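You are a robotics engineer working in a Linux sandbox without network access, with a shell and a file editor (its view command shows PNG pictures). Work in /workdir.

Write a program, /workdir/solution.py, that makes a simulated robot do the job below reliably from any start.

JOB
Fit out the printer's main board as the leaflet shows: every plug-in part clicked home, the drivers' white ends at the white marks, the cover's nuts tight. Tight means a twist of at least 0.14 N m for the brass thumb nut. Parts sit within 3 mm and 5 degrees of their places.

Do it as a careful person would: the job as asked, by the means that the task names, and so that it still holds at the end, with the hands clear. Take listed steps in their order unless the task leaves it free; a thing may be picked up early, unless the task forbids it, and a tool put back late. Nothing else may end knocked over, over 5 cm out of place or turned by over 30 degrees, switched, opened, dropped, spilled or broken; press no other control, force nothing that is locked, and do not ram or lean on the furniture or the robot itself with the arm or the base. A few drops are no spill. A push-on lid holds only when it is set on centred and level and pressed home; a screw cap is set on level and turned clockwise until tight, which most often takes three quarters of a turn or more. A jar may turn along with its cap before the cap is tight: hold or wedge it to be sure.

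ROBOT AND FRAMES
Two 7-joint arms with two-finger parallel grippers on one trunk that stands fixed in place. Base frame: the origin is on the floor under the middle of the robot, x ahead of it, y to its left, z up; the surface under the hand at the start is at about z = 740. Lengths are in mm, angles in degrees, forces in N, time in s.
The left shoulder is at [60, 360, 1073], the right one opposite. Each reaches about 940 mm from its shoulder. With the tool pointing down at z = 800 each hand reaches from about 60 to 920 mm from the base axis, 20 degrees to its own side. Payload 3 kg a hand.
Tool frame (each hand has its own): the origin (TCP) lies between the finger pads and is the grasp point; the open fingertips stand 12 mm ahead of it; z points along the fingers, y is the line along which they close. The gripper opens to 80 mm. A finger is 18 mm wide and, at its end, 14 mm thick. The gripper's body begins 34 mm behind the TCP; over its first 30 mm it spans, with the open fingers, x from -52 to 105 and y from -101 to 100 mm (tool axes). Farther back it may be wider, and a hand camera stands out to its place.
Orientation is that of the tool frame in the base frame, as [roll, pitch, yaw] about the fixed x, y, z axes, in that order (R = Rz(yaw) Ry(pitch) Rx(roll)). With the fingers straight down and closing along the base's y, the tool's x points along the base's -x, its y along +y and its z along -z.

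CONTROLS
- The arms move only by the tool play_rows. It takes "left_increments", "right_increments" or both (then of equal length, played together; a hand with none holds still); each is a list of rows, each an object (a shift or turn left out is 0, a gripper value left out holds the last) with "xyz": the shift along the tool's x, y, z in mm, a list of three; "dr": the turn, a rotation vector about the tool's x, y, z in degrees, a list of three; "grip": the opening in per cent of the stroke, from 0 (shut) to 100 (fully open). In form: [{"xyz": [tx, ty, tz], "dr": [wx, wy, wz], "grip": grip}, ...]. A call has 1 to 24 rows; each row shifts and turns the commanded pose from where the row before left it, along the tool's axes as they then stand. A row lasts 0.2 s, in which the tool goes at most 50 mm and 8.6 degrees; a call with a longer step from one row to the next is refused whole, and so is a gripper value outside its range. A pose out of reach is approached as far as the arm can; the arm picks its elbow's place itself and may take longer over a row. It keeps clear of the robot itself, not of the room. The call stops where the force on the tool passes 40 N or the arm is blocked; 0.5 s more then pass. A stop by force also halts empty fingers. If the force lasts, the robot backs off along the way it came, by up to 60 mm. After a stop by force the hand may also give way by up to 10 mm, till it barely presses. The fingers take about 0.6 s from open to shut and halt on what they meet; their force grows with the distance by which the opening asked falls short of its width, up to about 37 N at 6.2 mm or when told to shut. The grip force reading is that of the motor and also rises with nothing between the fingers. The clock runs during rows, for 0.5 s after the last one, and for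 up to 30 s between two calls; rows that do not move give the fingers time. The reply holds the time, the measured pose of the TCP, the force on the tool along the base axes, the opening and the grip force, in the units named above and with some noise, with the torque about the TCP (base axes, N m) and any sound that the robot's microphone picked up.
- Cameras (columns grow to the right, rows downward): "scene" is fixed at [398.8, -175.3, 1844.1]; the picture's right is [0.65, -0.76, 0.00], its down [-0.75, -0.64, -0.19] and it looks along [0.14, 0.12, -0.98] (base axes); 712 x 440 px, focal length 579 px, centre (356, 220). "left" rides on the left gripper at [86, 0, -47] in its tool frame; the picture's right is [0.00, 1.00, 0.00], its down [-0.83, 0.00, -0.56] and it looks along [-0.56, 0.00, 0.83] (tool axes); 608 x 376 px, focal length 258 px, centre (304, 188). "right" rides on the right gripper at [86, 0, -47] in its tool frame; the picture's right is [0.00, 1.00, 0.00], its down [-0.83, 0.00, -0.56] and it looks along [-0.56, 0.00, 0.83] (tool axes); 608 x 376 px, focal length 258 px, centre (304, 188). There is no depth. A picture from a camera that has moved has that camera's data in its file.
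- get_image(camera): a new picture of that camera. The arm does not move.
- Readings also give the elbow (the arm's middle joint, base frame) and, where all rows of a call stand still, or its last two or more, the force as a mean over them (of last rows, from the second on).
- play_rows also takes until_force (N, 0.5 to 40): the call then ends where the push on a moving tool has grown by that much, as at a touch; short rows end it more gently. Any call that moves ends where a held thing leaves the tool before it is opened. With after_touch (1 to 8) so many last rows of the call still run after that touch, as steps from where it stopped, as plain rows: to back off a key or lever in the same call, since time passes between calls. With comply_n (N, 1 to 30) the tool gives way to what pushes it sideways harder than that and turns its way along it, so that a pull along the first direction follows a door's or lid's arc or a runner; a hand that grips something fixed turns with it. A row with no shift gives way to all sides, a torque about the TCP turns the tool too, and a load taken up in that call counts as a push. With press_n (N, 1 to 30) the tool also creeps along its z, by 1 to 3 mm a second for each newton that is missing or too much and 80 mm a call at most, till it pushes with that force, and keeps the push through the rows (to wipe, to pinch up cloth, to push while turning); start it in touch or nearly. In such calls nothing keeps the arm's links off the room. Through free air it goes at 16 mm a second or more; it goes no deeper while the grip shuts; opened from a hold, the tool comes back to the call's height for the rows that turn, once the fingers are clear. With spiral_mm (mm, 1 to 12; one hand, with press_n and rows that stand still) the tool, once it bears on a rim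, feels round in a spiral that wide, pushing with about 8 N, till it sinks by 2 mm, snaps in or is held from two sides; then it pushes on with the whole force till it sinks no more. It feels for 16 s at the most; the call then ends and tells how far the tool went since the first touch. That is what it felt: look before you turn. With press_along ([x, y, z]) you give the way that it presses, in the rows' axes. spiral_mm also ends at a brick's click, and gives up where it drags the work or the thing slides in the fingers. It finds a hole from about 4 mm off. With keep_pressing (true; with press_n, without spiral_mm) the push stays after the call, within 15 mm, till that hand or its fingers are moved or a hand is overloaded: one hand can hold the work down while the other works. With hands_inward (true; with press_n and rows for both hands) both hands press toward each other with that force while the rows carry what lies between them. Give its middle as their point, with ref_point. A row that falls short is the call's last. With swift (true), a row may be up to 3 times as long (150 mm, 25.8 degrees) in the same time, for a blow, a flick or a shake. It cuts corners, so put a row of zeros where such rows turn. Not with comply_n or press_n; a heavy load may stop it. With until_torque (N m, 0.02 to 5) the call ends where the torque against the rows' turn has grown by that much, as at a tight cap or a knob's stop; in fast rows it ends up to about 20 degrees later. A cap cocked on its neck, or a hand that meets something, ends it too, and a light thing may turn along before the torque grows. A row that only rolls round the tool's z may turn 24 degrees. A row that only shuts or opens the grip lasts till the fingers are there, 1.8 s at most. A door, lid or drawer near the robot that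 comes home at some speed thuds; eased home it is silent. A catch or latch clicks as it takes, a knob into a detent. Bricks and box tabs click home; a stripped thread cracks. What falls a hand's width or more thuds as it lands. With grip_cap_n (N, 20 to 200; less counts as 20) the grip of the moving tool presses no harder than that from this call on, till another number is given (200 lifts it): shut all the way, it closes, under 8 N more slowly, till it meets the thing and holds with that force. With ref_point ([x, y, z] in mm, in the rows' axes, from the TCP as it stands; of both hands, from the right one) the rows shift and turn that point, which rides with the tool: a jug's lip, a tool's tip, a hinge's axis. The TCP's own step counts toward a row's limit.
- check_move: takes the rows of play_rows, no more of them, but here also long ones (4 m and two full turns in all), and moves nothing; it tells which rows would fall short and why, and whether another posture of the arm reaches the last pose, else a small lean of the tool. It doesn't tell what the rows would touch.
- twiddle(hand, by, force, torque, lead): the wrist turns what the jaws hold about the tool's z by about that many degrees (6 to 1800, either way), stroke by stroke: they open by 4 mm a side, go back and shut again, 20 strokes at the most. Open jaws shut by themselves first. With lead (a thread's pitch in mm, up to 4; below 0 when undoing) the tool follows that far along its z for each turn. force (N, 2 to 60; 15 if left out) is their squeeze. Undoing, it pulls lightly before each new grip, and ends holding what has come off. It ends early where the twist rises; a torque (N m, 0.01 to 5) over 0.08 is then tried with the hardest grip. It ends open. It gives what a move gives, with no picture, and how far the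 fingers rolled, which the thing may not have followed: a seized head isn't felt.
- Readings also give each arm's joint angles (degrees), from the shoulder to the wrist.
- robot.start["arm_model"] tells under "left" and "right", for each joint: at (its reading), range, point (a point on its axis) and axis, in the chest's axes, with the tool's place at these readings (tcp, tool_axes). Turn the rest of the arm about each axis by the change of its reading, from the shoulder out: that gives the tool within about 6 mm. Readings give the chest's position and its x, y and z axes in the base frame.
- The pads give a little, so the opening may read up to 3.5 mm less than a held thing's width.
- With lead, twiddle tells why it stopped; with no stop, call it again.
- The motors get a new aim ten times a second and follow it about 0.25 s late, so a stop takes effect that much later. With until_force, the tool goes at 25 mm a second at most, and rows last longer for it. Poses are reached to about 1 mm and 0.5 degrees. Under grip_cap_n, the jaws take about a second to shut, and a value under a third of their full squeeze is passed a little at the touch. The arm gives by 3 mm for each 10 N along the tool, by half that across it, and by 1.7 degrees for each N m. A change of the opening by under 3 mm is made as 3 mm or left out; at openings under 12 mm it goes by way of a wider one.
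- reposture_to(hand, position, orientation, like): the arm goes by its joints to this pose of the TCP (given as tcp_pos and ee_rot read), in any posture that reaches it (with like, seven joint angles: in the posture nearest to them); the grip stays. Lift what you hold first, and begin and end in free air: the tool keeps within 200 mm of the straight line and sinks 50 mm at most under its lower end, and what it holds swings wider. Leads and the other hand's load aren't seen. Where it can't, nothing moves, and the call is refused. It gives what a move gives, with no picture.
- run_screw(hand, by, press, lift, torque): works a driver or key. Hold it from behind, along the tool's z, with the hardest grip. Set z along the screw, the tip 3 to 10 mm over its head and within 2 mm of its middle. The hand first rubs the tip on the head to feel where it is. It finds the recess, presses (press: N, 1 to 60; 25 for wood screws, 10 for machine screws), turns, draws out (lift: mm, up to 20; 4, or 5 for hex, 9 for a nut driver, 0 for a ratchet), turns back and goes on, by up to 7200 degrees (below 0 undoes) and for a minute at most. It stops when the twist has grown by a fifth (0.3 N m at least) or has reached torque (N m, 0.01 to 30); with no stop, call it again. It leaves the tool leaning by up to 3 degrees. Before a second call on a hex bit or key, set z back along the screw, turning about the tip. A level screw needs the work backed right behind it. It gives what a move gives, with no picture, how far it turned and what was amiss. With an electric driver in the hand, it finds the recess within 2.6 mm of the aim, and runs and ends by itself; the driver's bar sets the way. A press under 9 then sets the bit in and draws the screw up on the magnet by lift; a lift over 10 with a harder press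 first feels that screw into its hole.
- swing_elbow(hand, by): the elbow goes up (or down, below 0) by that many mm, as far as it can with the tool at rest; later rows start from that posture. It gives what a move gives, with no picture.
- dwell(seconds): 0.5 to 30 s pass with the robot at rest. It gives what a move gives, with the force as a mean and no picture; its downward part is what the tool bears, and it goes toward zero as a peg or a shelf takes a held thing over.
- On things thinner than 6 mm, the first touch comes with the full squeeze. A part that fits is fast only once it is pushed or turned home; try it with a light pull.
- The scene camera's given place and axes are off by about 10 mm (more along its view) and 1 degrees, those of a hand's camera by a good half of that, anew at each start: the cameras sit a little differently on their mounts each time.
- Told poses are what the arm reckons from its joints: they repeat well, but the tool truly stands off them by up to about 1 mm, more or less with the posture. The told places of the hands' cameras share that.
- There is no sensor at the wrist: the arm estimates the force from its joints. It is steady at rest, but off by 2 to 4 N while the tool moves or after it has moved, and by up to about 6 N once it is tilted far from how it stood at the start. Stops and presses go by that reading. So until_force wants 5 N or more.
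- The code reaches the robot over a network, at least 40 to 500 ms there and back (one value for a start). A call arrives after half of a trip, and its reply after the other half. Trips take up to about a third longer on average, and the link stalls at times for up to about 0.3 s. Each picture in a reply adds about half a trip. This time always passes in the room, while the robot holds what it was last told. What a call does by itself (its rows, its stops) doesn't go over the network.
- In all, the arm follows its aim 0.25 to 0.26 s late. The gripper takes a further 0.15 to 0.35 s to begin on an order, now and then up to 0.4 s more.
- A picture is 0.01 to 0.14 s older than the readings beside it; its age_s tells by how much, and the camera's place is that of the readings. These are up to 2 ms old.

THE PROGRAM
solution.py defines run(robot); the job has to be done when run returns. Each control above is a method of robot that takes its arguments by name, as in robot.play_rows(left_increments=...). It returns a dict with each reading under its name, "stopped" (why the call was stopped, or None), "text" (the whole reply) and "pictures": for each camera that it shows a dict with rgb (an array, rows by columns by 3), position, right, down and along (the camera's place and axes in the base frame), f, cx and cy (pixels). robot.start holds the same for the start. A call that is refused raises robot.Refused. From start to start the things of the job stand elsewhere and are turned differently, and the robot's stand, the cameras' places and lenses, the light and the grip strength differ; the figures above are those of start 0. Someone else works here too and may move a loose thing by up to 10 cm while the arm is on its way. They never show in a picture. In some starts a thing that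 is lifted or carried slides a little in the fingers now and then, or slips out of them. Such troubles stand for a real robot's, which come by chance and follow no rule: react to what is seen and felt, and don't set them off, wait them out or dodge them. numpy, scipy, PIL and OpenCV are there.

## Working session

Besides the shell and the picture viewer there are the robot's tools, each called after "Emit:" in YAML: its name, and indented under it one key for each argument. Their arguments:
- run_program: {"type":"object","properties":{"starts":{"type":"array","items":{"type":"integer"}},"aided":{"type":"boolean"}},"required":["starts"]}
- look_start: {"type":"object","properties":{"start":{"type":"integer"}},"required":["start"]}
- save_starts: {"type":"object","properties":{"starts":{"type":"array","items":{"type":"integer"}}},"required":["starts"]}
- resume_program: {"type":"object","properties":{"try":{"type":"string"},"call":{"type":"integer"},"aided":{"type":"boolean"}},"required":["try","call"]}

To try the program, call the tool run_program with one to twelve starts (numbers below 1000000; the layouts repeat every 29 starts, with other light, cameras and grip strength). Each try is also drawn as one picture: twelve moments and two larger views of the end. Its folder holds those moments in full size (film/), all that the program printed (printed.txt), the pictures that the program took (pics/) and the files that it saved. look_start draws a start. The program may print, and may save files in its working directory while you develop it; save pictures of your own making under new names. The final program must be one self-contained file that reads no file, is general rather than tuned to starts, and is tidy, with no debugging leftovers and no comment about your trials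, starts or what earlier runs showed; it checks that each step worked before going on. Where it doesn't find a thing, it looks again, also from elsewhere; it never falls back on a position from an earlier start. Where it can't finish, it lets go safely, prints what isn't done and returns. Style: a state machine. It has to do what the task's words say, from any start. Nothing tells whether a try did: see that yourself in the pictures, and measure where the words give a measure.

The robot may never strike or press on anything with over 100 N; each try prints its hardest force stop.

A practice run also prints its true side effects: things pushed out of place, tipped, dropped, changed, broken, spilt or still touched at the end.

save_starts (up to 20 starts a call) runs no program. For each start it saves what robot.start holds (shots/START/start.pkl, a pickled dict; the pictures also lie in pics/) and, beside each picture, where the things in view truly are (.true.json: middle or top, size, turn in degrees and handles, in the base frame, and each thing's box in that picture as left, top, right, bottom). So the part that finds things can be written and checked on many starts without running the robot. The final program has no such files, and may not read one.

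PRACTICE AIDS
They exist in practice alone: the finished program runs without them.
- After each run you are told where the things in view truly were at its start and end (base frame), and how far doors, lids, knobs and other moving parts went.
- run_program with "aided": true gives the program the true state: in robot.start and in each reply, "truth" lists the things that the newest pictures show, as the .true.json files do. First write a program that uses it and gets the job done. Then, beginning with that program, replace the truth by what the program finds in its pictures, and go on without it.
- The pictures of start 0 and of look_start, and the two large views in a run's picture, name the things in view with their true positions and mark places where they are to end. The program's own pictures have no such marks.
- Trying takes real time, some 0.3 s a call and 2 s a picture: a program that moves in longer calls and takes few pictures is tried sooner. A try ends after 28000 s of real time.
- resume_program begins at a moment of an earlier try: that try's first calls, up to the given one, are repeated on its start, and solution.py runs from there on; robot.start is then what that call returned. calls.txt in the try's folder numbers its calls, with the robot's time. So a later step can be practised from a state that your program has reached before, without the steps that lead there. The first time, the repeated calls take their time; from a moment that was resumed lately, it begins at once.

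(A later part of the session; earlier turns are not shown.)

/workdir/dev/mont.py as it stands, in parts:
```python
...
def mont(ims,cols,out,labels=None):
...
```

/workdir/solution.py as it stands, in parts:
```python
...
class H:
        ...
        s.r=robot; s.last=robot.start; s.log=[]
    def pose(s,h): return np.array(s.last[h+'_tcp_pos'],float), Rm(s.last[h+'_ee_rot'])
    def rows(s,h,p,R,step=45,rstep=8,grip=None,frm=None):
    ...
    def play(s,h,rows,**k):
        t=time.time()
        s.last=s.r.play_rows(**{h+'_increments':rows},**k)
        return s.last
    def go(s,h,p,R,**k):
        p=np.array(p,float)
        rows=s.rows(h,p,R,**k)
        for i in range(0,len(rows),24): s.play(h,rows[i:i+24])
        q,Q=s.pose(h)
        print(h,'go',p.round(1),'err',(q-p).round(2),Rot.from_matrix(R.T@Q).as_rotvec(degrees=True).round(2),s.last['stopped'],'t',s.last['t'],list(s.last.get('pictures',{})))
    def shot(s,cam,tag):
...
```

View /workdir/tmp/a.png

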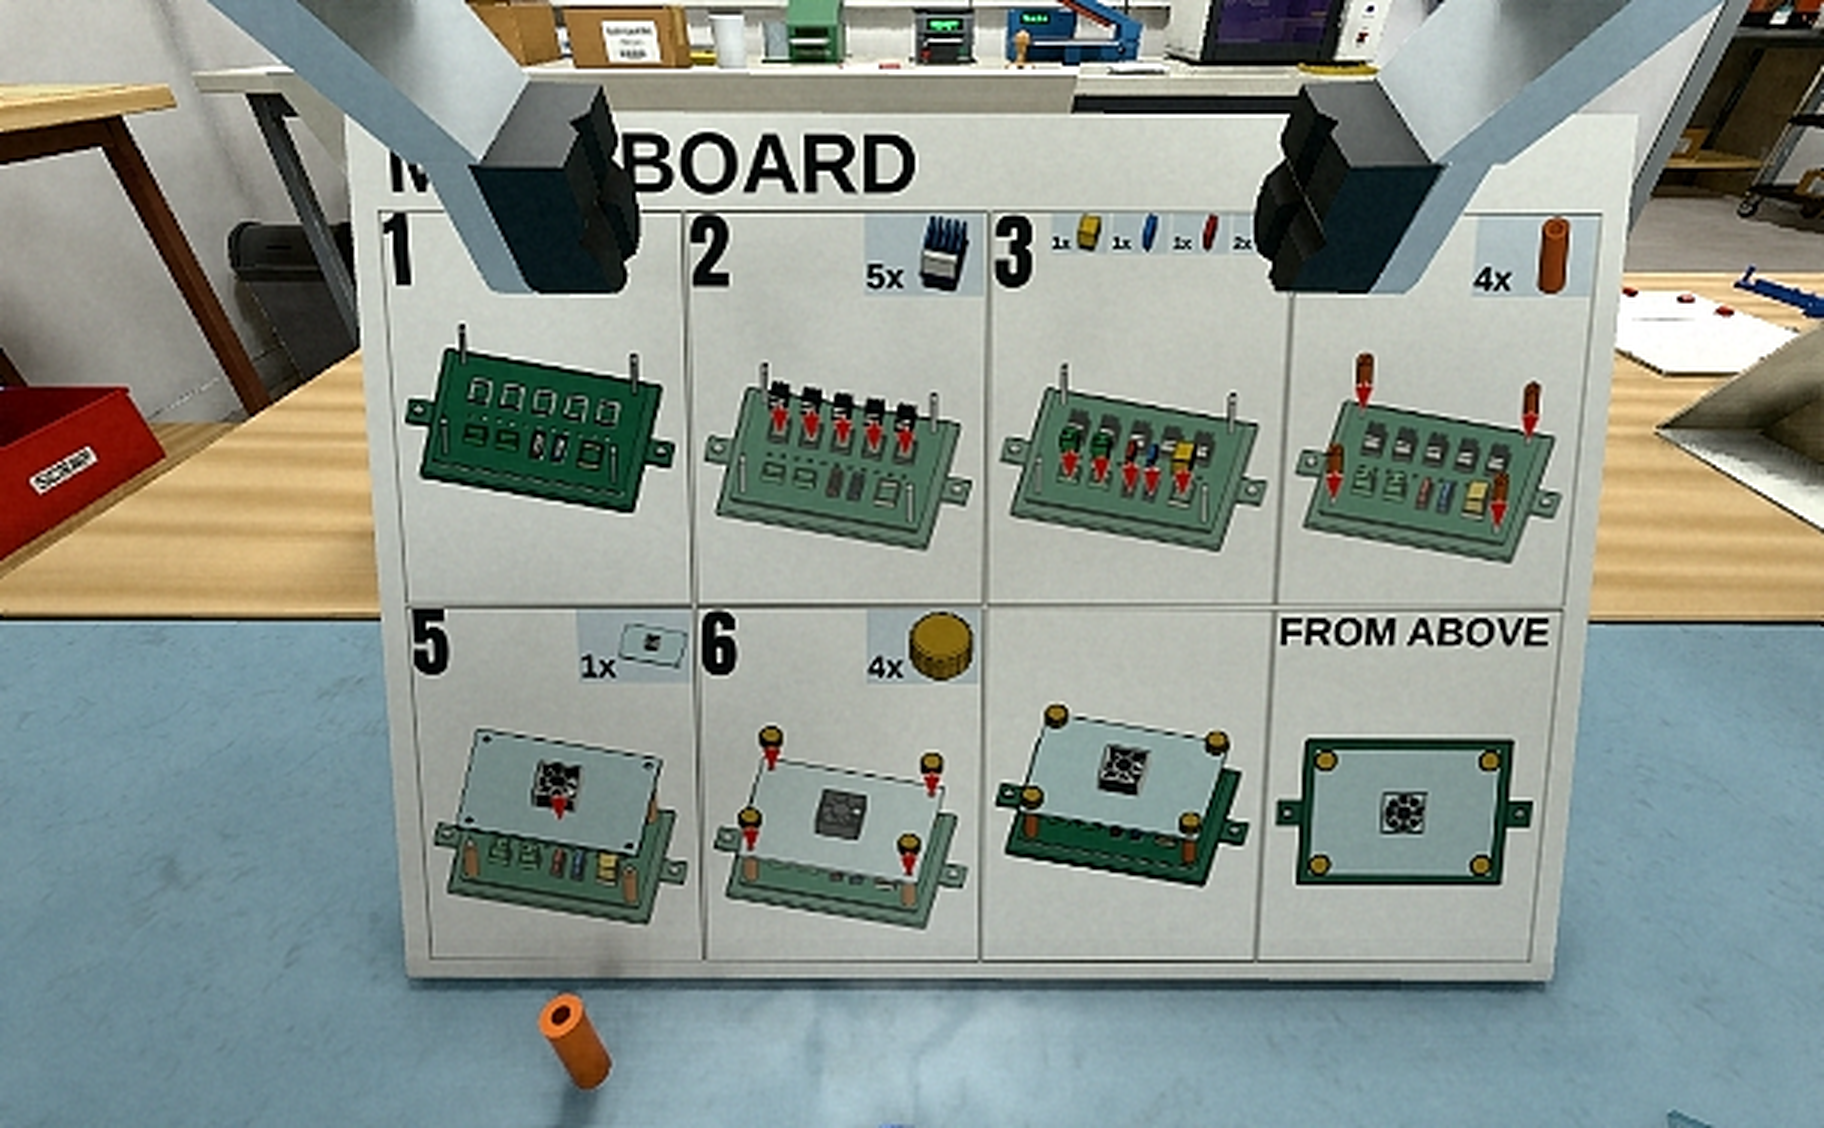

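View /workdir/tmp/b.png

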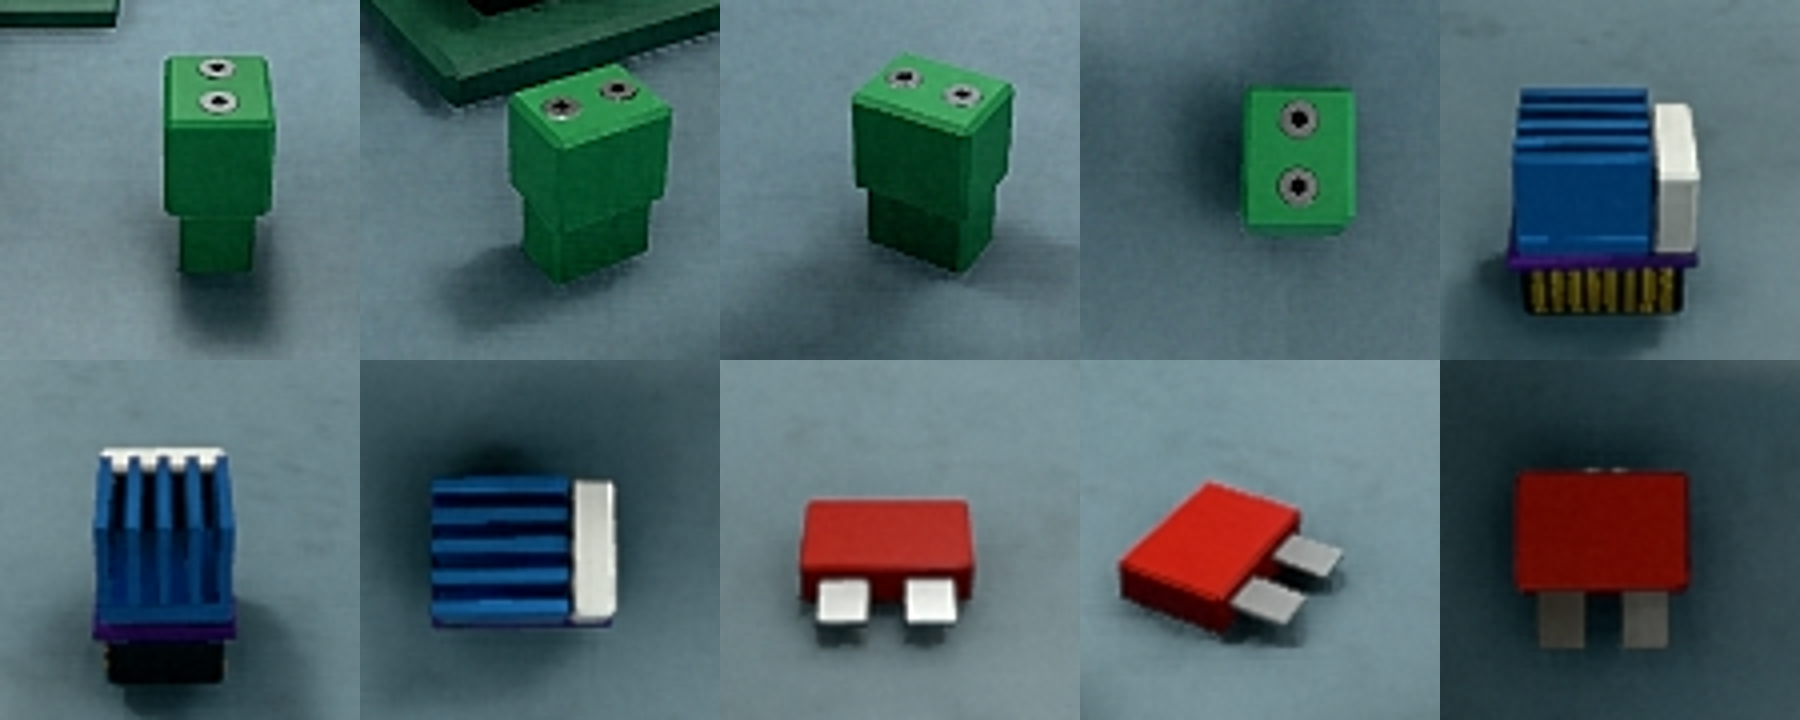

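View /workdir/runs/004_start0/film.png

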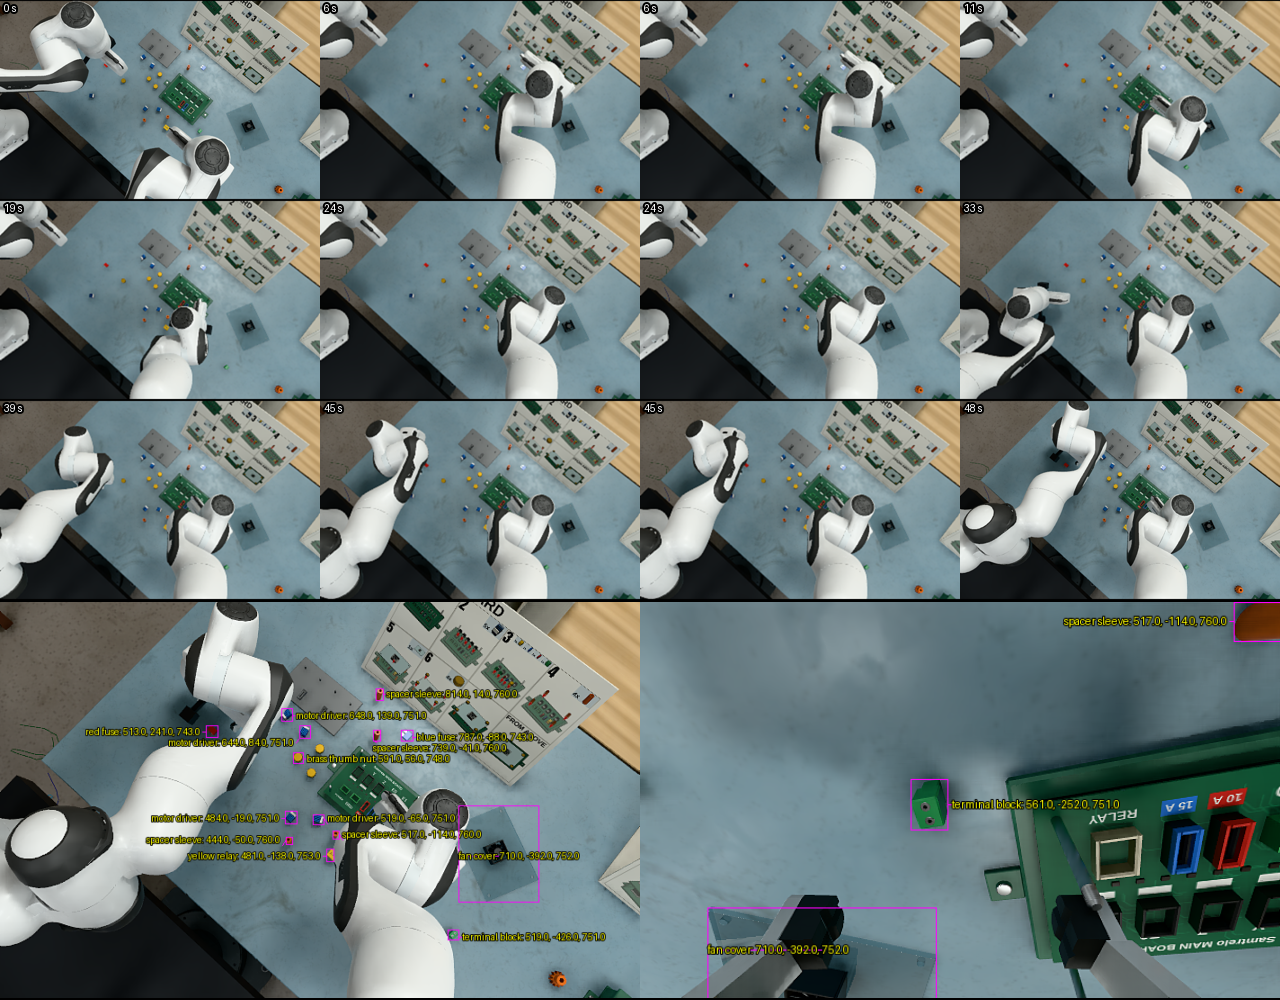

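```bash
cd /workdir; cat > dev/base1.py <<'EOF'
import numpy as np, pickle, time
from scipy.spatial.transform import Rotation as Rot
np.set_printoptions(suppress=True,linewidth=200)
def Rm(rpy): return Rot.from_euler('xyz', rpy, degrees=True).as_matrix()
def down(yaw=0., pitch=0., roll=0.):
    return Rot.from_euler('z', yaw, degrees=True).as_matrix() @ np.diag([-1.,1,-1]) @ Rot.from_euler('y', pitch, degrees=True).as_matrix() @ Rot.from_euler('x', roll, degrees=True).as_matrix()
class H:
    def __init__(s, robot):
        s.r=robot; s.last=robot.start; s.log=[]
        s.cmd={h:s.pose(h) for h in('left','right')}
    def pose(s,h): return np.array(s.last[h+'_tcp_pos'],float), Rm(s.last[h+'_ee_rot'])
    def rows(s,h,p,R,step=45,rstep=8,grip=None,frm=None):
        p0,R0=frm or s.cmd[h]
        rv=Rot.from_matrix(R0.T@R).as_rotvec(degrees=True)
        n=int(max(1,np.ceil(np.linalg.norm(p-p0)/step),np.ceil(np.linalg.norm(rv)/rstep)))
        out=[]
        for i in range(n):
            Ri=R0@Rot.from_rotvec(rv*i/n,degrees=True).as_matrix()
            r={'xyz':(Ri.T@(p-p0)/n).tolist(),'dr':(rv/n).tolist()}
            if grip is not None: r['grip']=grip
            out.append(r)
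        return out
    def play(s,h,rows,**k):
        s.last=s.r.play_rows(**{h+'_increments':rows},**k)
        p,R=s.cmd[h]
        for r in rows:
            p=p+R@np.array(r.get('xyz',[0,0,0]),float); R=R@Rot.from_rotvec(r.get('dr',[0,0,0]),degrees=True).as_matrix()
        s.cmd[h]=(p,R)
        if s.last['stopped'] or 'press_n' in k or 'comply_n' in k: s.cmd[h]=s.pose(h)
        return s.last
    def rep(s,h,tag=''):
        q,Q=s.pose(h); p,R=s.cmd[h]; L=s.last
        extra=[l for l in L['text'].split('\n') if not l.startswith(('left_','right_','chest','t:')) and 'joints allow' not in l]
        print(tag,h,'t',L['t'],'at',q.round(1),'err',(q-p).round(2),Rot.from_matrix(R.T@Q).as_rotvec(degrees=True).round(2),'F',L[h+'_wrist_force'],'T',L[h+'_torque'],'gap',L[h+'_finger_gap'],L[h+'_gripper_force'],extra or '')
    def go(s,h,p,R,quiet=False,kw={},**k):
        p=np.array(p,float)
        rows=s.rows(h,p,R,**k)
        for i in range(0,len(rows),24):
            s.play(h,rows[i:i+24],**kw)
            if s.last['stopped']: break
        if not quiet or s.last['stopped']: s.rep(h,'go')
    def grip(s,h,g,**k):
        s.play(h,[{'grip':g}],**k); s.rep(h,'grip')
    def shot(s,cam,tag):
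        r=s.r.get_image(camera=cam)
        d={k:v for k,v in r.items() if k!='pictures'}
        d['pic']={k:(np.array(v) if k=='rgb' else v) for k,v in dict(r['pictures'][cam]).items()}; d['tag']=tag; d['cam']=cam
        d['read']={k:v for k,v in s.last.items() if k not in('pictures','truth','text','arm_model')}
        s.log.append(d)
        return d
    def save(s): pickle.dump(s.log,open('log.pkl','wb'))
    def view(h,hand,target,yaw,pitch,dist,tag,roll=0):
        R=down(yaw,pitch,roll)
        along=R@np.array([-0.5637,0,0.826]); c=np.array(target,float)-along*dist
        p=c-R@np.array([86,0,-47.])
        h.go(hand,p,R)
        return h.shot(hand,tag)
EOF
cat dev/base1.py > solution.py; cat >> solution.py <<'EOF'
def run(robot):
    h=H(robot)
    h.go('left',[450,380,1000],down())
    h.go('right',[600,-110,900],down())
    for i in range(3):
        h.play('right',[{}]); h.rep('right','zero')
    for d in ([.3,0,0],[.3,0,0],[.3,0,0],[0,.3,0],[0,.3,0],[0,.3,0],[-.9,-.9,0],[0,0,5],[0,0,-5],[0,0,5],[0,0,-5],[30,0,0],[-30,0,0],[30,0,0],[-30,0,0]):
        h.play('right',[{'xyz':d}]); h.rep('right',str(d))
    B=[625,-112,755]
    for hand in ('right','left'):
        s=1 if hand=='right' else -1
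        for yaw,pitch,dist,roll in ((0,0,200,0),(0,20,190,0),(0,-20,220,0),(s*45,0,200,0),(s*90,0,200,0),(s*90,25,190,0),(-s*45,10,200,0),(-s*80,10,200,0),(0,10,280,0),(0,10,190,-s*20),(0,10,175,0)):
            h.view(hand,B,yaw,pitch,dist,'cal',roll)
        h.go(hand,[450,-s*380,1000],down())
    h.save()
EOF
```

```text
(no output)
```

Emit:
run_program:
  starts: [0]
  aided: true

```text
start 0: the program ran to its end; ended at 69 s after 66 calls; force stops 0; side effects: none; picture: runs/005_start0/film.png
truly, at the start (base frame, mm): spacer sleeve middle [739.0, -41.0, 760.0], turned -103.0 degrees; spacer sleeve middle [814.0, 14.0, 760.0], turned -5.0 degrees; spacer sleeve middle [444.0, -50.0, 760.0], turned 152.0 degrees; spacer sleeve middle [517.0, -114.0, 760.0], turned -98.0 degrees; fan cover middle [710.0, -392.0, 752.0], turned 63.0 degrees; motor driver middle [375.0, 191.0, 751.0], turned 35.0 degrees; motor driver middle [648.0, 139.0, 751.0], turned -103.0 degrees; motor driver middle [644.0, 84.0, 751.0], turned 100.0 degrees; motor driver middle [484.0, -19.0, 751.0], turned 89.0 degrees; motor driver middle [519.0, -65.0, 751.0], turned 22.0 degrees; terminal block middle [519.0, -426.0, 751.0], turned 171.0 degrees; terminal block middle [561.0, -252.0, 751.0], turned 0.0 degrees; red fuse middle [513.0, 241.0, 743.0], turned 0.0 degrees; blue fuse middle [787.0, -88.0, 743.0], turned -93.0 degrees; yellow relay middle [481.0, -138.0, 753.0], turned 2.0 degrees; brass thumb nut middle [512.0, 133.0, 748.0], turned 129.0 degrees
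truly, at the end (base frame, mm): spacer sleeve middle [739.0, -41.0, 760.0], turned -103.0 degrees; spacer sleeve middle [814.0, 14.0, 760.0], turned -5.0 degrees; spacer sleeve middle [444.0, -50.0, 760.0], turned 152.0 degrees; spacer sleeve middle [517.0, -114.0, 760.0], turned -98.0 degrees; fan cover middle [710.0, -392.0, 752.0], turned 63.0 degrees; motor driver middle [648.0, 139.0, 751.0], turned -103.0 degrees; motor driver middle [644.0, 84.0, 751.0], turned 100.0 degrees; motor driver middle [484.0, -19.0, 751.0], turned 89.0 degrees; motor driver middle [519.0, -65.0, 751.0], turned 22.0 degrees; terminal block middle [519.0, -426.0, 751.0], turned 171.0 degrees; terminal block middle [561.0, -252.0, 751.0], turned 0.0 degrees; red fuse middle [513.0, 241.0, 743.0], turned 0.0 degrees; blue fuse middle [787.0, -88.0, 743.0], turned -93.0 degrees; yellow relay middle [481.0, -138.0, 753.0], turned 2.0 degrees; brass thumb nut middle [512.0, 133.0, 748.0], turned 129.0 degrees; brass thumb nut middle [591.0, 56.0, 748.0], turned -88.0 degrees
 T [0.02, -0.27, 0.08] gap 80.1 0.1 
go right t 43.6 at [ 449.2 -380.   999.9] err [-0.8 -0.  -0.1] [-0.2 -0.1 -0. ] F [0.1, -0.2, 1.6] T [0.1, -0.13, 0.0] gap 80.1 0.0 
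go left t 47.4 at [ 599.2 -111.   873.8] err [0.94 1.   0.6 ] [-0.  0. -0.] F [0.7, 2.7, -2.6] T [-0.28, -0.09, 0.16] gap 80.1 0.0 
go left t 49.3 at [ 642.7 -109.3  865.8] err [-0.07  2.7   0.27] [ 0.27 -0.3  -0.19] F [2.3, 1.9, -2.1] T [-0.08, 0.33, 0.18] gap 80.1 0.0 
go left t 52.2 at [ 543.4 -111.4  868.6] err [0.2  0.6  0.01] [-0.2 -0.   0. ] F [4.1, -1.6, -0.4] T [0.19, 0.41, 0.24] gap 80.1 0.0 
go left t 54.4 at [606.1 -93.  873.3] err [0.01 0.09 0.1 ] [ 0.1 -0.1  0.1] F [-0.6, 1.3, -0.6] T [-0.04, -0.13, 0.23] gap 80.1 0.1 
go left t 56.6 at [626.1 -85.  873.3] err [1.1  0.26 0.1 ] [-0.  0.  0.] F [0.5, 1.5, -1.5] T [-0.01, -0.01, 0.21] gap 80.1 0.1 
go left t 58.5 at [ 625.2 -133.5  864.5] err [0.2  5.84 0.94] [ 0.18 -3.   -0.18] F [0.1, 0.2, -1.3] T [0.23, 0.03, 0.19] gap 80.1 0.1 ['left hand out of reach, approached as far as the arm can: row 4 (row 4: the arm is stretched; short by 6.0 mm and 3.0 degrees)']
go left t 59.9 at [ 623.5 -131.2  864.9] err [  2.61 -15.09 -11.15] [-36.34   5.91 126.21] F [0.6, 1.9, -0.6] T [-0.03, -0.06, 0.13] gap 80.1 0.1 ['left hand out of reach, approached as far as the arm can: row 1 (row 1: the arm is stretched; short by 2.0 mm and 4.0 degrees)']
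go left t 61.2 at [ 620.9 -130.   864.8] err [ -3.09 -12.28 -11.25] [-43.9    0.66 153.03] F [0.4, 0.8, 0.7] T [0.05, -0.15, 0.15] gap 80.1 0.0 ['left hand out of reach, approached as far as the arm can: row 2 (row 2: the arm is stretched; short by 2.0 mm and 7.0 degrees)']
go left t 64.0 at [ 658.3 -137.   936.8] err [ 72.04 -25.   -12.15] [-29.87  16.48 155.87] F [0.4, 2.6, -0.9] T [-0.02, -0.16, -0.01] gap 80.1 0.1 
go left t 65.6 at [ 653.9 -140.5  915.5] err [ 31.74 -66.1   55.1 ] [-34.05  49.66 150.57] F [1.7, 1.6, -1.4] T [-0.02, 0.12, 0.18] gap 80.1 0.0 ['left hand out of reach, approached as far as the arm can: row 1 (row 1: the arm is stretched; short by 12.0 mm and 2.0 degrees)']
go left t 67.3 at [ 635.5 -108.3  905.8] err [ 6.02  3.7  52.54] [-34.07  -4.84 158.57] F [1.9, 1.8, -2.6] T [-0.07, 0.1, 0.05] gap 80.1 0.1 
go left t 69.2 at [ 695.4 -185.4  942.9] err [ 245.4 -565.4  -57.1] [-17.86  -3.11 160.84] F [1.4, 0.5, -1.2] T [0.02, -0.02, 0.21] gap 80.1 0.1 ['left hand out of reach, approached as far as the arm can: row 3 (row 3: the arm is stretched; short by 21.0 mm and 0.0 degrees)']
```

```bash
cd /workdir; cat runs/005_start0/printed.txt | cut -c1-260
```

```text
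go left t 1.8 at [ 449.8  380.2 1000.1] err [-0.2  0.2  0.1] [ 0.2 -0.1  0.1] F [-0.4, 0.0, -1.9] T [-0.02, -0.1, -0.01] gap 80.1 0.0 
go right t 3.6 at [ 599.8 -109.9  900. ] err [-0.2  0.1  0. ] [ 0.2  0.2 -0. ] F [-0.7, -1.4, 2.3] T [0.15, -0.19, -0.05] gap 80.1 0.0 
zero right t 4.5 at [ 599.8 -110.6  900.2] err [-0.2 -0.6  0.2] [-0. -0.  0.] F [-1.0, -1.2, 1.5] T [0.09, -0.25, 0.09] gap 80.1 0.0 
zero right t 5.3 at [ 599.9 -110.5  900.3] err [-0.1 -0.5  0.3] [-0. -0.  0.] F [-1.0, -1.2, 1.5] T [0.07, -0.25, 0.09] gap 80.1 0.0 
zero right t 6.1 at [ 599.8 -110.5  900.2] err [-0.2 -0.5  0.2] [-0. -0.  0.] F [-1.1, -1.2, 1.6] T [0.09, -0.26, 0.07] gap 80.1 0.0 
[0.3, 0, 0] right t 7.0 at [ 599.9 -110.5  900.3] err [ 0.2 -0.5  0.3] [-0. -0.  0.] F [-1.0, -1.2, 1.6] T [0.08, -0.25, 0.1] gap 80.1 0.0 
[0.3, 0, 0] right t 7.8 at [ 599.9 -110.5  900.3] err [ 0.5 -0.5  0.3] [-0. -0.  0.] F [-1.0, -1.2, 1.6] T [0.09, -0.26, 0.09] gap 80.1 0.2 
[0.3, 0, 0] right t 8.6 at [ 599.8 -110.5  900.3] err [ 0.7 -0.5  0.3] [-0. -0.  0.] F [-1.0, -1.2, 1.5] T [0.08, -0.25, 0.07] gap 80.1 0.1 
[0, 0.3, 0] right t 9.4 at [ 599.2 -109.7  900.4] err [0.1 0.  0.4] [-0. -0.  0.] F [-0.2, -1.3, 1.9] T [0.17, -0.16, 0.12] gap 80.1 0.1 
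[0, 0.3, 0] right t 10.3 at [ 599.2 -109.8  900.4] err [ 0.1 -0.4  0.4] [-0. -0.  0.] F [-0.2, -1.2, 1.9] T [0.15, -0.17, 0.1] gap 80.1 0.1 
[0, 0.3, 0] right t 11.1 at [ 599.2 -109.8  900.4] err [ 0.1 -0.7  0.4] [-0. -0.  0.] F [-0.3, -1.2, 1.9] T [0.15, -0.17, 0.1] gap 80.1 0.1 
[-0.9, -0.9, 0] right t 11.9 at [ 600.  -110.6  900.4] err [ 0.  -0.6  0.4] [-0. -0.  0.] F [-0.8, -1.8, 2.6] T [0.28, -0.18, 0.11] gap 80.1 0.0 
[0, 0, 5] right t 12.7 at [ 600.  -110.3  895.4] err [ 0.  -0.3  0.4] [-0. -0.  0.] F [-0.5, -0.6, 2.7] T [-0.06, -0.13, 0.09] gap 80.1 0.0 
[0, 0, -5] right t 13.6 at [ 599.8 -110.6  899.9] err [-0.2 -0.6 -0.1] [-0. -0.  0.] F [0.3, 1.2, 1.5] T [-0.12, -0.06, 0.22] gap 80.1 0.1 
[0, 0, 5] right t 14.4 at [ 599.9 -110.3  895.7] err [-0.1 -0.3  0.7] [-0. -0.  0.] F [0.4, -0.3, 1.2] T [0.01, 0.15, 0.0] gap 80.1 0.0 
[0, 0, -5] right t 15.3 at [ 599.9 -110.5  900.3] err [-0.1 -0.5  0.3] [-0. -0.  0.] F [-0.3, 0.3, 0.7] T [-0.05, -0.17, 0.04] gap 80.1 0.0 
[30, 0, 0] right t 16.2 at [ 569.9 -110.2  900.1] err [-0.1 -0.2  0.1] [-0.  -0.1  0. ] F [0.9, 0.3, 1.0] T [-0.14, 0.04, 0.02] gap 80.1 0.0 
[-30, 0, 0] right t 17.2 at [ 600.3 -110.6  900.3] err [ 0.3 -0.6  0.3] [-0.   0.1  0. ] F [-1.0, -0.4, 2.3] T [-0.02, -0.1, 0.31] gap 80.1 0.1 
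[30, 0, 0] right t 18.2 at [ 570.  -110.9  900. ] err [ 0.  -0.9  0. ] [-0.  -0.1  0. ] F [1.0, -0.7, 1.1] T [0.05, 0.13, -0.06] gap 80.1 0.1 
[-30, 0, 0] right t 19.0 at [ 600.4 -109.8  900.4] err [0.4 0.2 0.4] [-0.   0.1  0. ] F [-0.2, 0.6, 1.5] T [-0.11, 0.07, -0.03] gap 80.1 0.1 
go right t 19.8 at [ 598.3 -112.   874. ] err [0.04 0.   0.8 ] [-0. -0.  0.] F [0.0, -0.2, 1.8] T [-0.08, 0.09, -0.1] gap 80.1 0.0 
go right t 21.2 at [ 642.6 -112.1  866.3] err [-0.17 -0.1   0.77] [ 0.07 -0.1  -0.19] F [-0.1, 0.0, 1.1] T [0.01, -0.17, 0.03] gap 80.1 0.0 
go right t 23.3 at [ 543.1 -111.8  869.2] err [-0.1   0.2   0.61] [-0.17 -0.1   0.09] F [0.3, -0.6, 0.2] T [0.01, -0.03, 0.1] gap 80.1 0.1 
go right t 25.5 at [ 605.7 -131.4  873.1] err [-0.39 -0.49 -0.1 ] [-0.1  0.  -0. ] F [0.8, 0.7, 1.1] T [-0.13, 0.08, 0.05] gap 80.1 0.0 
go right t 27.5 at [ 624.8 -139.5  872.9] err [-0.2  -0.76 -0.3 ] [ 0.   0.1 -0.2] F [-0.2, -0.9, 2.2] T [-0.07, -0.11, 0.07] gap 80.1 0.1 
go right t 29.3 at [625.  -85.2 864.2] err [ 0.   -0.54  0.64] [0.06 0.   0.09] F [-0.6, -0.9, 3.7] T [0.16, -0.14, -0.05] gap 80.1 0.0 
go right t 33.5 at [ 621.  -108.6  876.4] err [ 0.11 -0.71  0.35] [-0.13  0.1   0.2 ] F [-0.7, 1.3, 1.2] T [-0.16, 0.02, 0.14] gap 80.1 0.1 
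go right t 35.3 at [ 624.8 -106.9  876.9] err [ 0.81 -0.62  0.85] [0.17 0.1  0.2 ] F [-0.3, -1.1, 0.9] T [0.12, -0.05, -0.05] gap 80.1 0.1 
go right t 38.1 at [ 586.1 -112.6  949.3] err [-0.16 -0.6   0.35] [ 0.03 -0.1  -0.2 ] F [-0.1, -1.3, 0.9] T [0.01, -0.05, -0.05] gap 80.1 0.1 
go right t 39.6 at [ 622.7 -149.6  861.1] err [0.54 0.   0.7 ] [-0.02 -0.03  0.09] F [0.6, -0.4, -0.1] T [-0.18, 0.09, 0.01] gap 80.1 0.0 
go right t 41.2 at [ 629.4 -112.5  853.6] err [-0.08 -0.5   0.34] [-0.13 -0.2   0.2 ] F [-0.6, -0.4, 1.9] T [0.02, -0.27, 0.08] gap 80.1 0.1 
go right t 43.6 at [ 449.2 -380.   999.9] err [-0.8 -0.  -0.1] [-0.2 -0.1 -0. ] F [0.1, -0.2, 1.6] T [0.1, -0.13, 0.0] gap 80.1 0.0 
go left t 47.4 at [ 599.2 -111.   873.8] err [0.94 1.   0.6 ] [-0.  0. -0.] F [0.7, 2.7, -2.6] T [-0.28, -0.09, 0.16] gap 80.1 0.0 
go left t 49.3 at [ 642.7 -109.3  865.8] err [-0.07  2.7   0.27] [ 0.27 -0.3  -0.19] F [2.3, 1.9, -2.1] T [-0.08, 0.33, 0.18] gap 80.1 0.0 
go left t 52.2 at [ 543.4 -111.4  868.6] err [0.2  0.6  0.01] [-0.2 -0.   0. ] F [4.1, -1.6, -0.4] T [0.19, 0.41, 0.24] gap 80.1 0.0 
go left t 54.4 at [606.1 -93.  873.3] err [0.01 0.09 0.1 ] [ 0.1 -0.1  0.1] F [-0.6, 1.3, -0.6] T [-0.04, -0.13, 0.23] gap 80.1 0.1 
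go left t 56.6 at [626.1 -85.  873.3] err [1.1  0.26 0.1 ] [-0.  0.  0.] F [0.5, 1.5, -1.5] T [-0.01, -0.01, 0.21] gap 80.1 0.1 
go left t 58.5 at [ 625.2 -133.5  864.5] err [0.2  5.84 0.94] [ 0.18 -3.   -0.18] F [0.1, 0.2, -1.3] T [0.23, 0.03, 0.19] gap 80.1 0.1 ['left hand out of reach, approached as far as the arm can: row 4 (row 4: the arm is stretched; short by 6.0 mm and 3.0 degre
go left t 59.9 at [ 623.5 -131.2  864.9] err [  2.61 -15.09 -11.15] [-36.34   5.91 126.21] F [0.6, 1.9, -0.6] T [-0.03, -0.06, 0.13] gap 80.1 0.1 ['left hand out of reach, approached as far as the arm can: row 1 (row 1: the arm is stretched; short by 2.0 mm an
go left t 61.2 at [ 620.9 -130.   864.8] err [ -3.09 -12.28 -11.25] [-43.9    0.66 153.03] F [0.4, 0.8, 0.7] T [0.05, -0.15, 0.15] gap 80.1 0.0 ['left hand out of reach, approached as far as the arm can: row 2 (row 2: the arm is stretched; short by 2.0 mm and 
go left t 64.0 at [ 658.3 -137.   936.8] err [ 72.04 -25.   -12.15] [-29.87  16.48 155.87] F [0.4, 2.6, -0.9] T [-0.02, -0.16, -0.01] gap 80.1 0.1 
go left t 65.6 at [ 653.9 -140.5  915.5] err [ 31.74 -66.1   55.1 ] [-34.05  49.66 150.57] F [1.7, 1.6, -1.4] T [-0.02, 0.12, 0.18] gap 80.1 0.0 ['left hand out of reach, approached as far as the arm can: row 1 (row 1: the arm is stretched; short by 12.0 mm an
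go left t 67.3 at [ 635.5 -108.3  905.8] err [ 6.02  3.7  52.54] [-34.07  -4.84 158.57] F [1.9, 1.8, -2.6] T [-0.07, 0.1, 0.05] gap 80.1 0.1 
go left t 69.2 at [ 695.4 -185.4  942.9] err [ 245.4 -565.4  -57.1] [-17.86  -3.11 160.84] F [1.4, 0.5, -1.2] T [0.02, -0.02, 0.21] gap 80.1 0.1 ['left hand out of reach, approached as far as the arm can: row 3 (row 3: the arm is stretched; short by 21.0 mm an
```

```bash
cd /workdir; cat > dev/vis0.py <<'EOF'
import numpy as np, cv2, pickle
from scipy.spatial.transform import Rotation as Rot
np.set_printoptions(suppress=True,linewidth=200,precision=3)
def Rm(rpy): return Rot.from_euler('xyz', rpy, degrees=True).as_matrix()
class Cam:
    def __init__(s,pic,corr=np.zeros(6),df=0,k1=0):
        s.rgb=pic['rgb']; R=np.array([pic['right'],pic['down'],pic['along']]).T
        u,_,vt=np.linalg.svd(R); R=u@vt
        s.p=np.array(pic['position'])+R@corr[:3]; s.R=R@Rot.from_rotvec(corr[3:6],degrees=True).as_matrix()
        s.f=pic['f']+df; s.c=np.array([pic['cx'],pic['cy']])-0.5; s.k1=k1
    def proj(s,P):
        q=(np.asarray(P,float)-s.p)@s.R; n=q[...,:2]/q[...,2:]
        return n*(1+s.k1*(n**2).sum(-1,keepdims=True))*s.f+s.c
    def ray(s,uv):
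        n=(np.asarray(uv,float)-s.c)/s.f
        return np.concatenate([n,np.ones(n.shape[:-1]+(1,))],-1)@s.R.T
    def onz(s,uv,z):
        d=s.ray(uv); return s.p+d*((z-s.p[2])/d[...,2:])
    def rect(s,O,ex,ey,w,h,interp=cv2.INTER_CUBIC):
        j,i=np.meshgrid(np.arange(w),np.arange(h))
        uv=s.proj(np.array(O)+j[...,None]*np.array(ex)+i[...,None]*np.array(ey)).astype(np.float32)
        return cv2.remap(s.rgb,uv[...,0],uv[...,1],interp)
EOF
python3 -c "
import sys; sys.path.insert(0,'dev')
from vis0 import *; from mont import *
L=pickle.load(open('runs/005_start0/log.pkl','rb'))
for d in L:
    h=d['cam'];p=np.array(d['read'][h+'_tcp_pos']);R=Rm(d['read'][h+'_ee_rot']);c=Cam(d['pic'])
    print(h,R.T@(c.p-p),Rot.from_matrix(R.T@c.R).as_euler('xyz',degrees=True),d['pic']['age_s'])
mont([Cam(d['pic']).rect([625+85,-112+115,752],[0,-.5,0],[-.5,0,0],460,340) for d in L[:16]],4,'tmp/a.png')
"
```

```text
right [ 85.2  -0.8 -47.1] [-34.291  -0.027  90.005] 0.118
right [ 84.901  -0.877 -46.796] [-34.318  -0.048  90.017] 0.093
right [ 85.125  -0.904 -47.021] [-34.309   0.028  89.966] 0.106
right [ 85.489  -0.978 -47.102] [-34.323  -0.088  89.934] 0.096
right [ 86.785  -0.397 -47.349] [-34.2    -0.112  90.171] 0.115
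right [ 86.671  -0.484 -46.971] [-34.189  -0.081  90.114] 0.124
right [ 84.803  -0.25  -47.465] [-34.317   0.063  89.841] 0.117
right [ 85.349   0.232 -47.266] [-34.219   0.06   89.909] 0.106
right [ 84.917  -0.336 -47.406] [-34.338  -0.046  90.138] 0.11
right [ 85.172  -0.825 -47.533] [-34.293  -0.066  90.009] 0.119
right [ 85.222  -1.182 -47.489] [-34.299   0.004  90.018] 0.104
left [ 86.9  -0.3 -48. ] [-34.311  -0.036  90.003] 0.096
left [ 87.312  -0.336 -47.762] [-34.278   0.051  90.023] 0.102
left [ 86.686  -0.031 -48.366] [-34.344  -0.052  90.036] 0.099
left [ 86.749  -0.518 -47.651] [-34.317   0.055  89.871] 0.112
left [ 85.5  -1.5 -48.1] [-34.187   0.088  90.048] 0.099
left [ 86.167  -1.468 -48.015] [-34.228   0.138  90.006] 0.108
left [ 86.012  -1.447 -47.765] [-34.227   0.074  90.009] 0.103
left [ 86.033  -1.044 -47.939] [-34.236   0.094  89.952] 0.099
left [ 84.873  -0.782 -47.893] [-34.181   0.018  89.855] 0.102
left [ 84.4    -0.515 -48.372] [-34.094   0.014  90.006] 0.098
left [ 85.646  -0.621 -48.587] [-34.12   -0.007  89.956] 0.107
```

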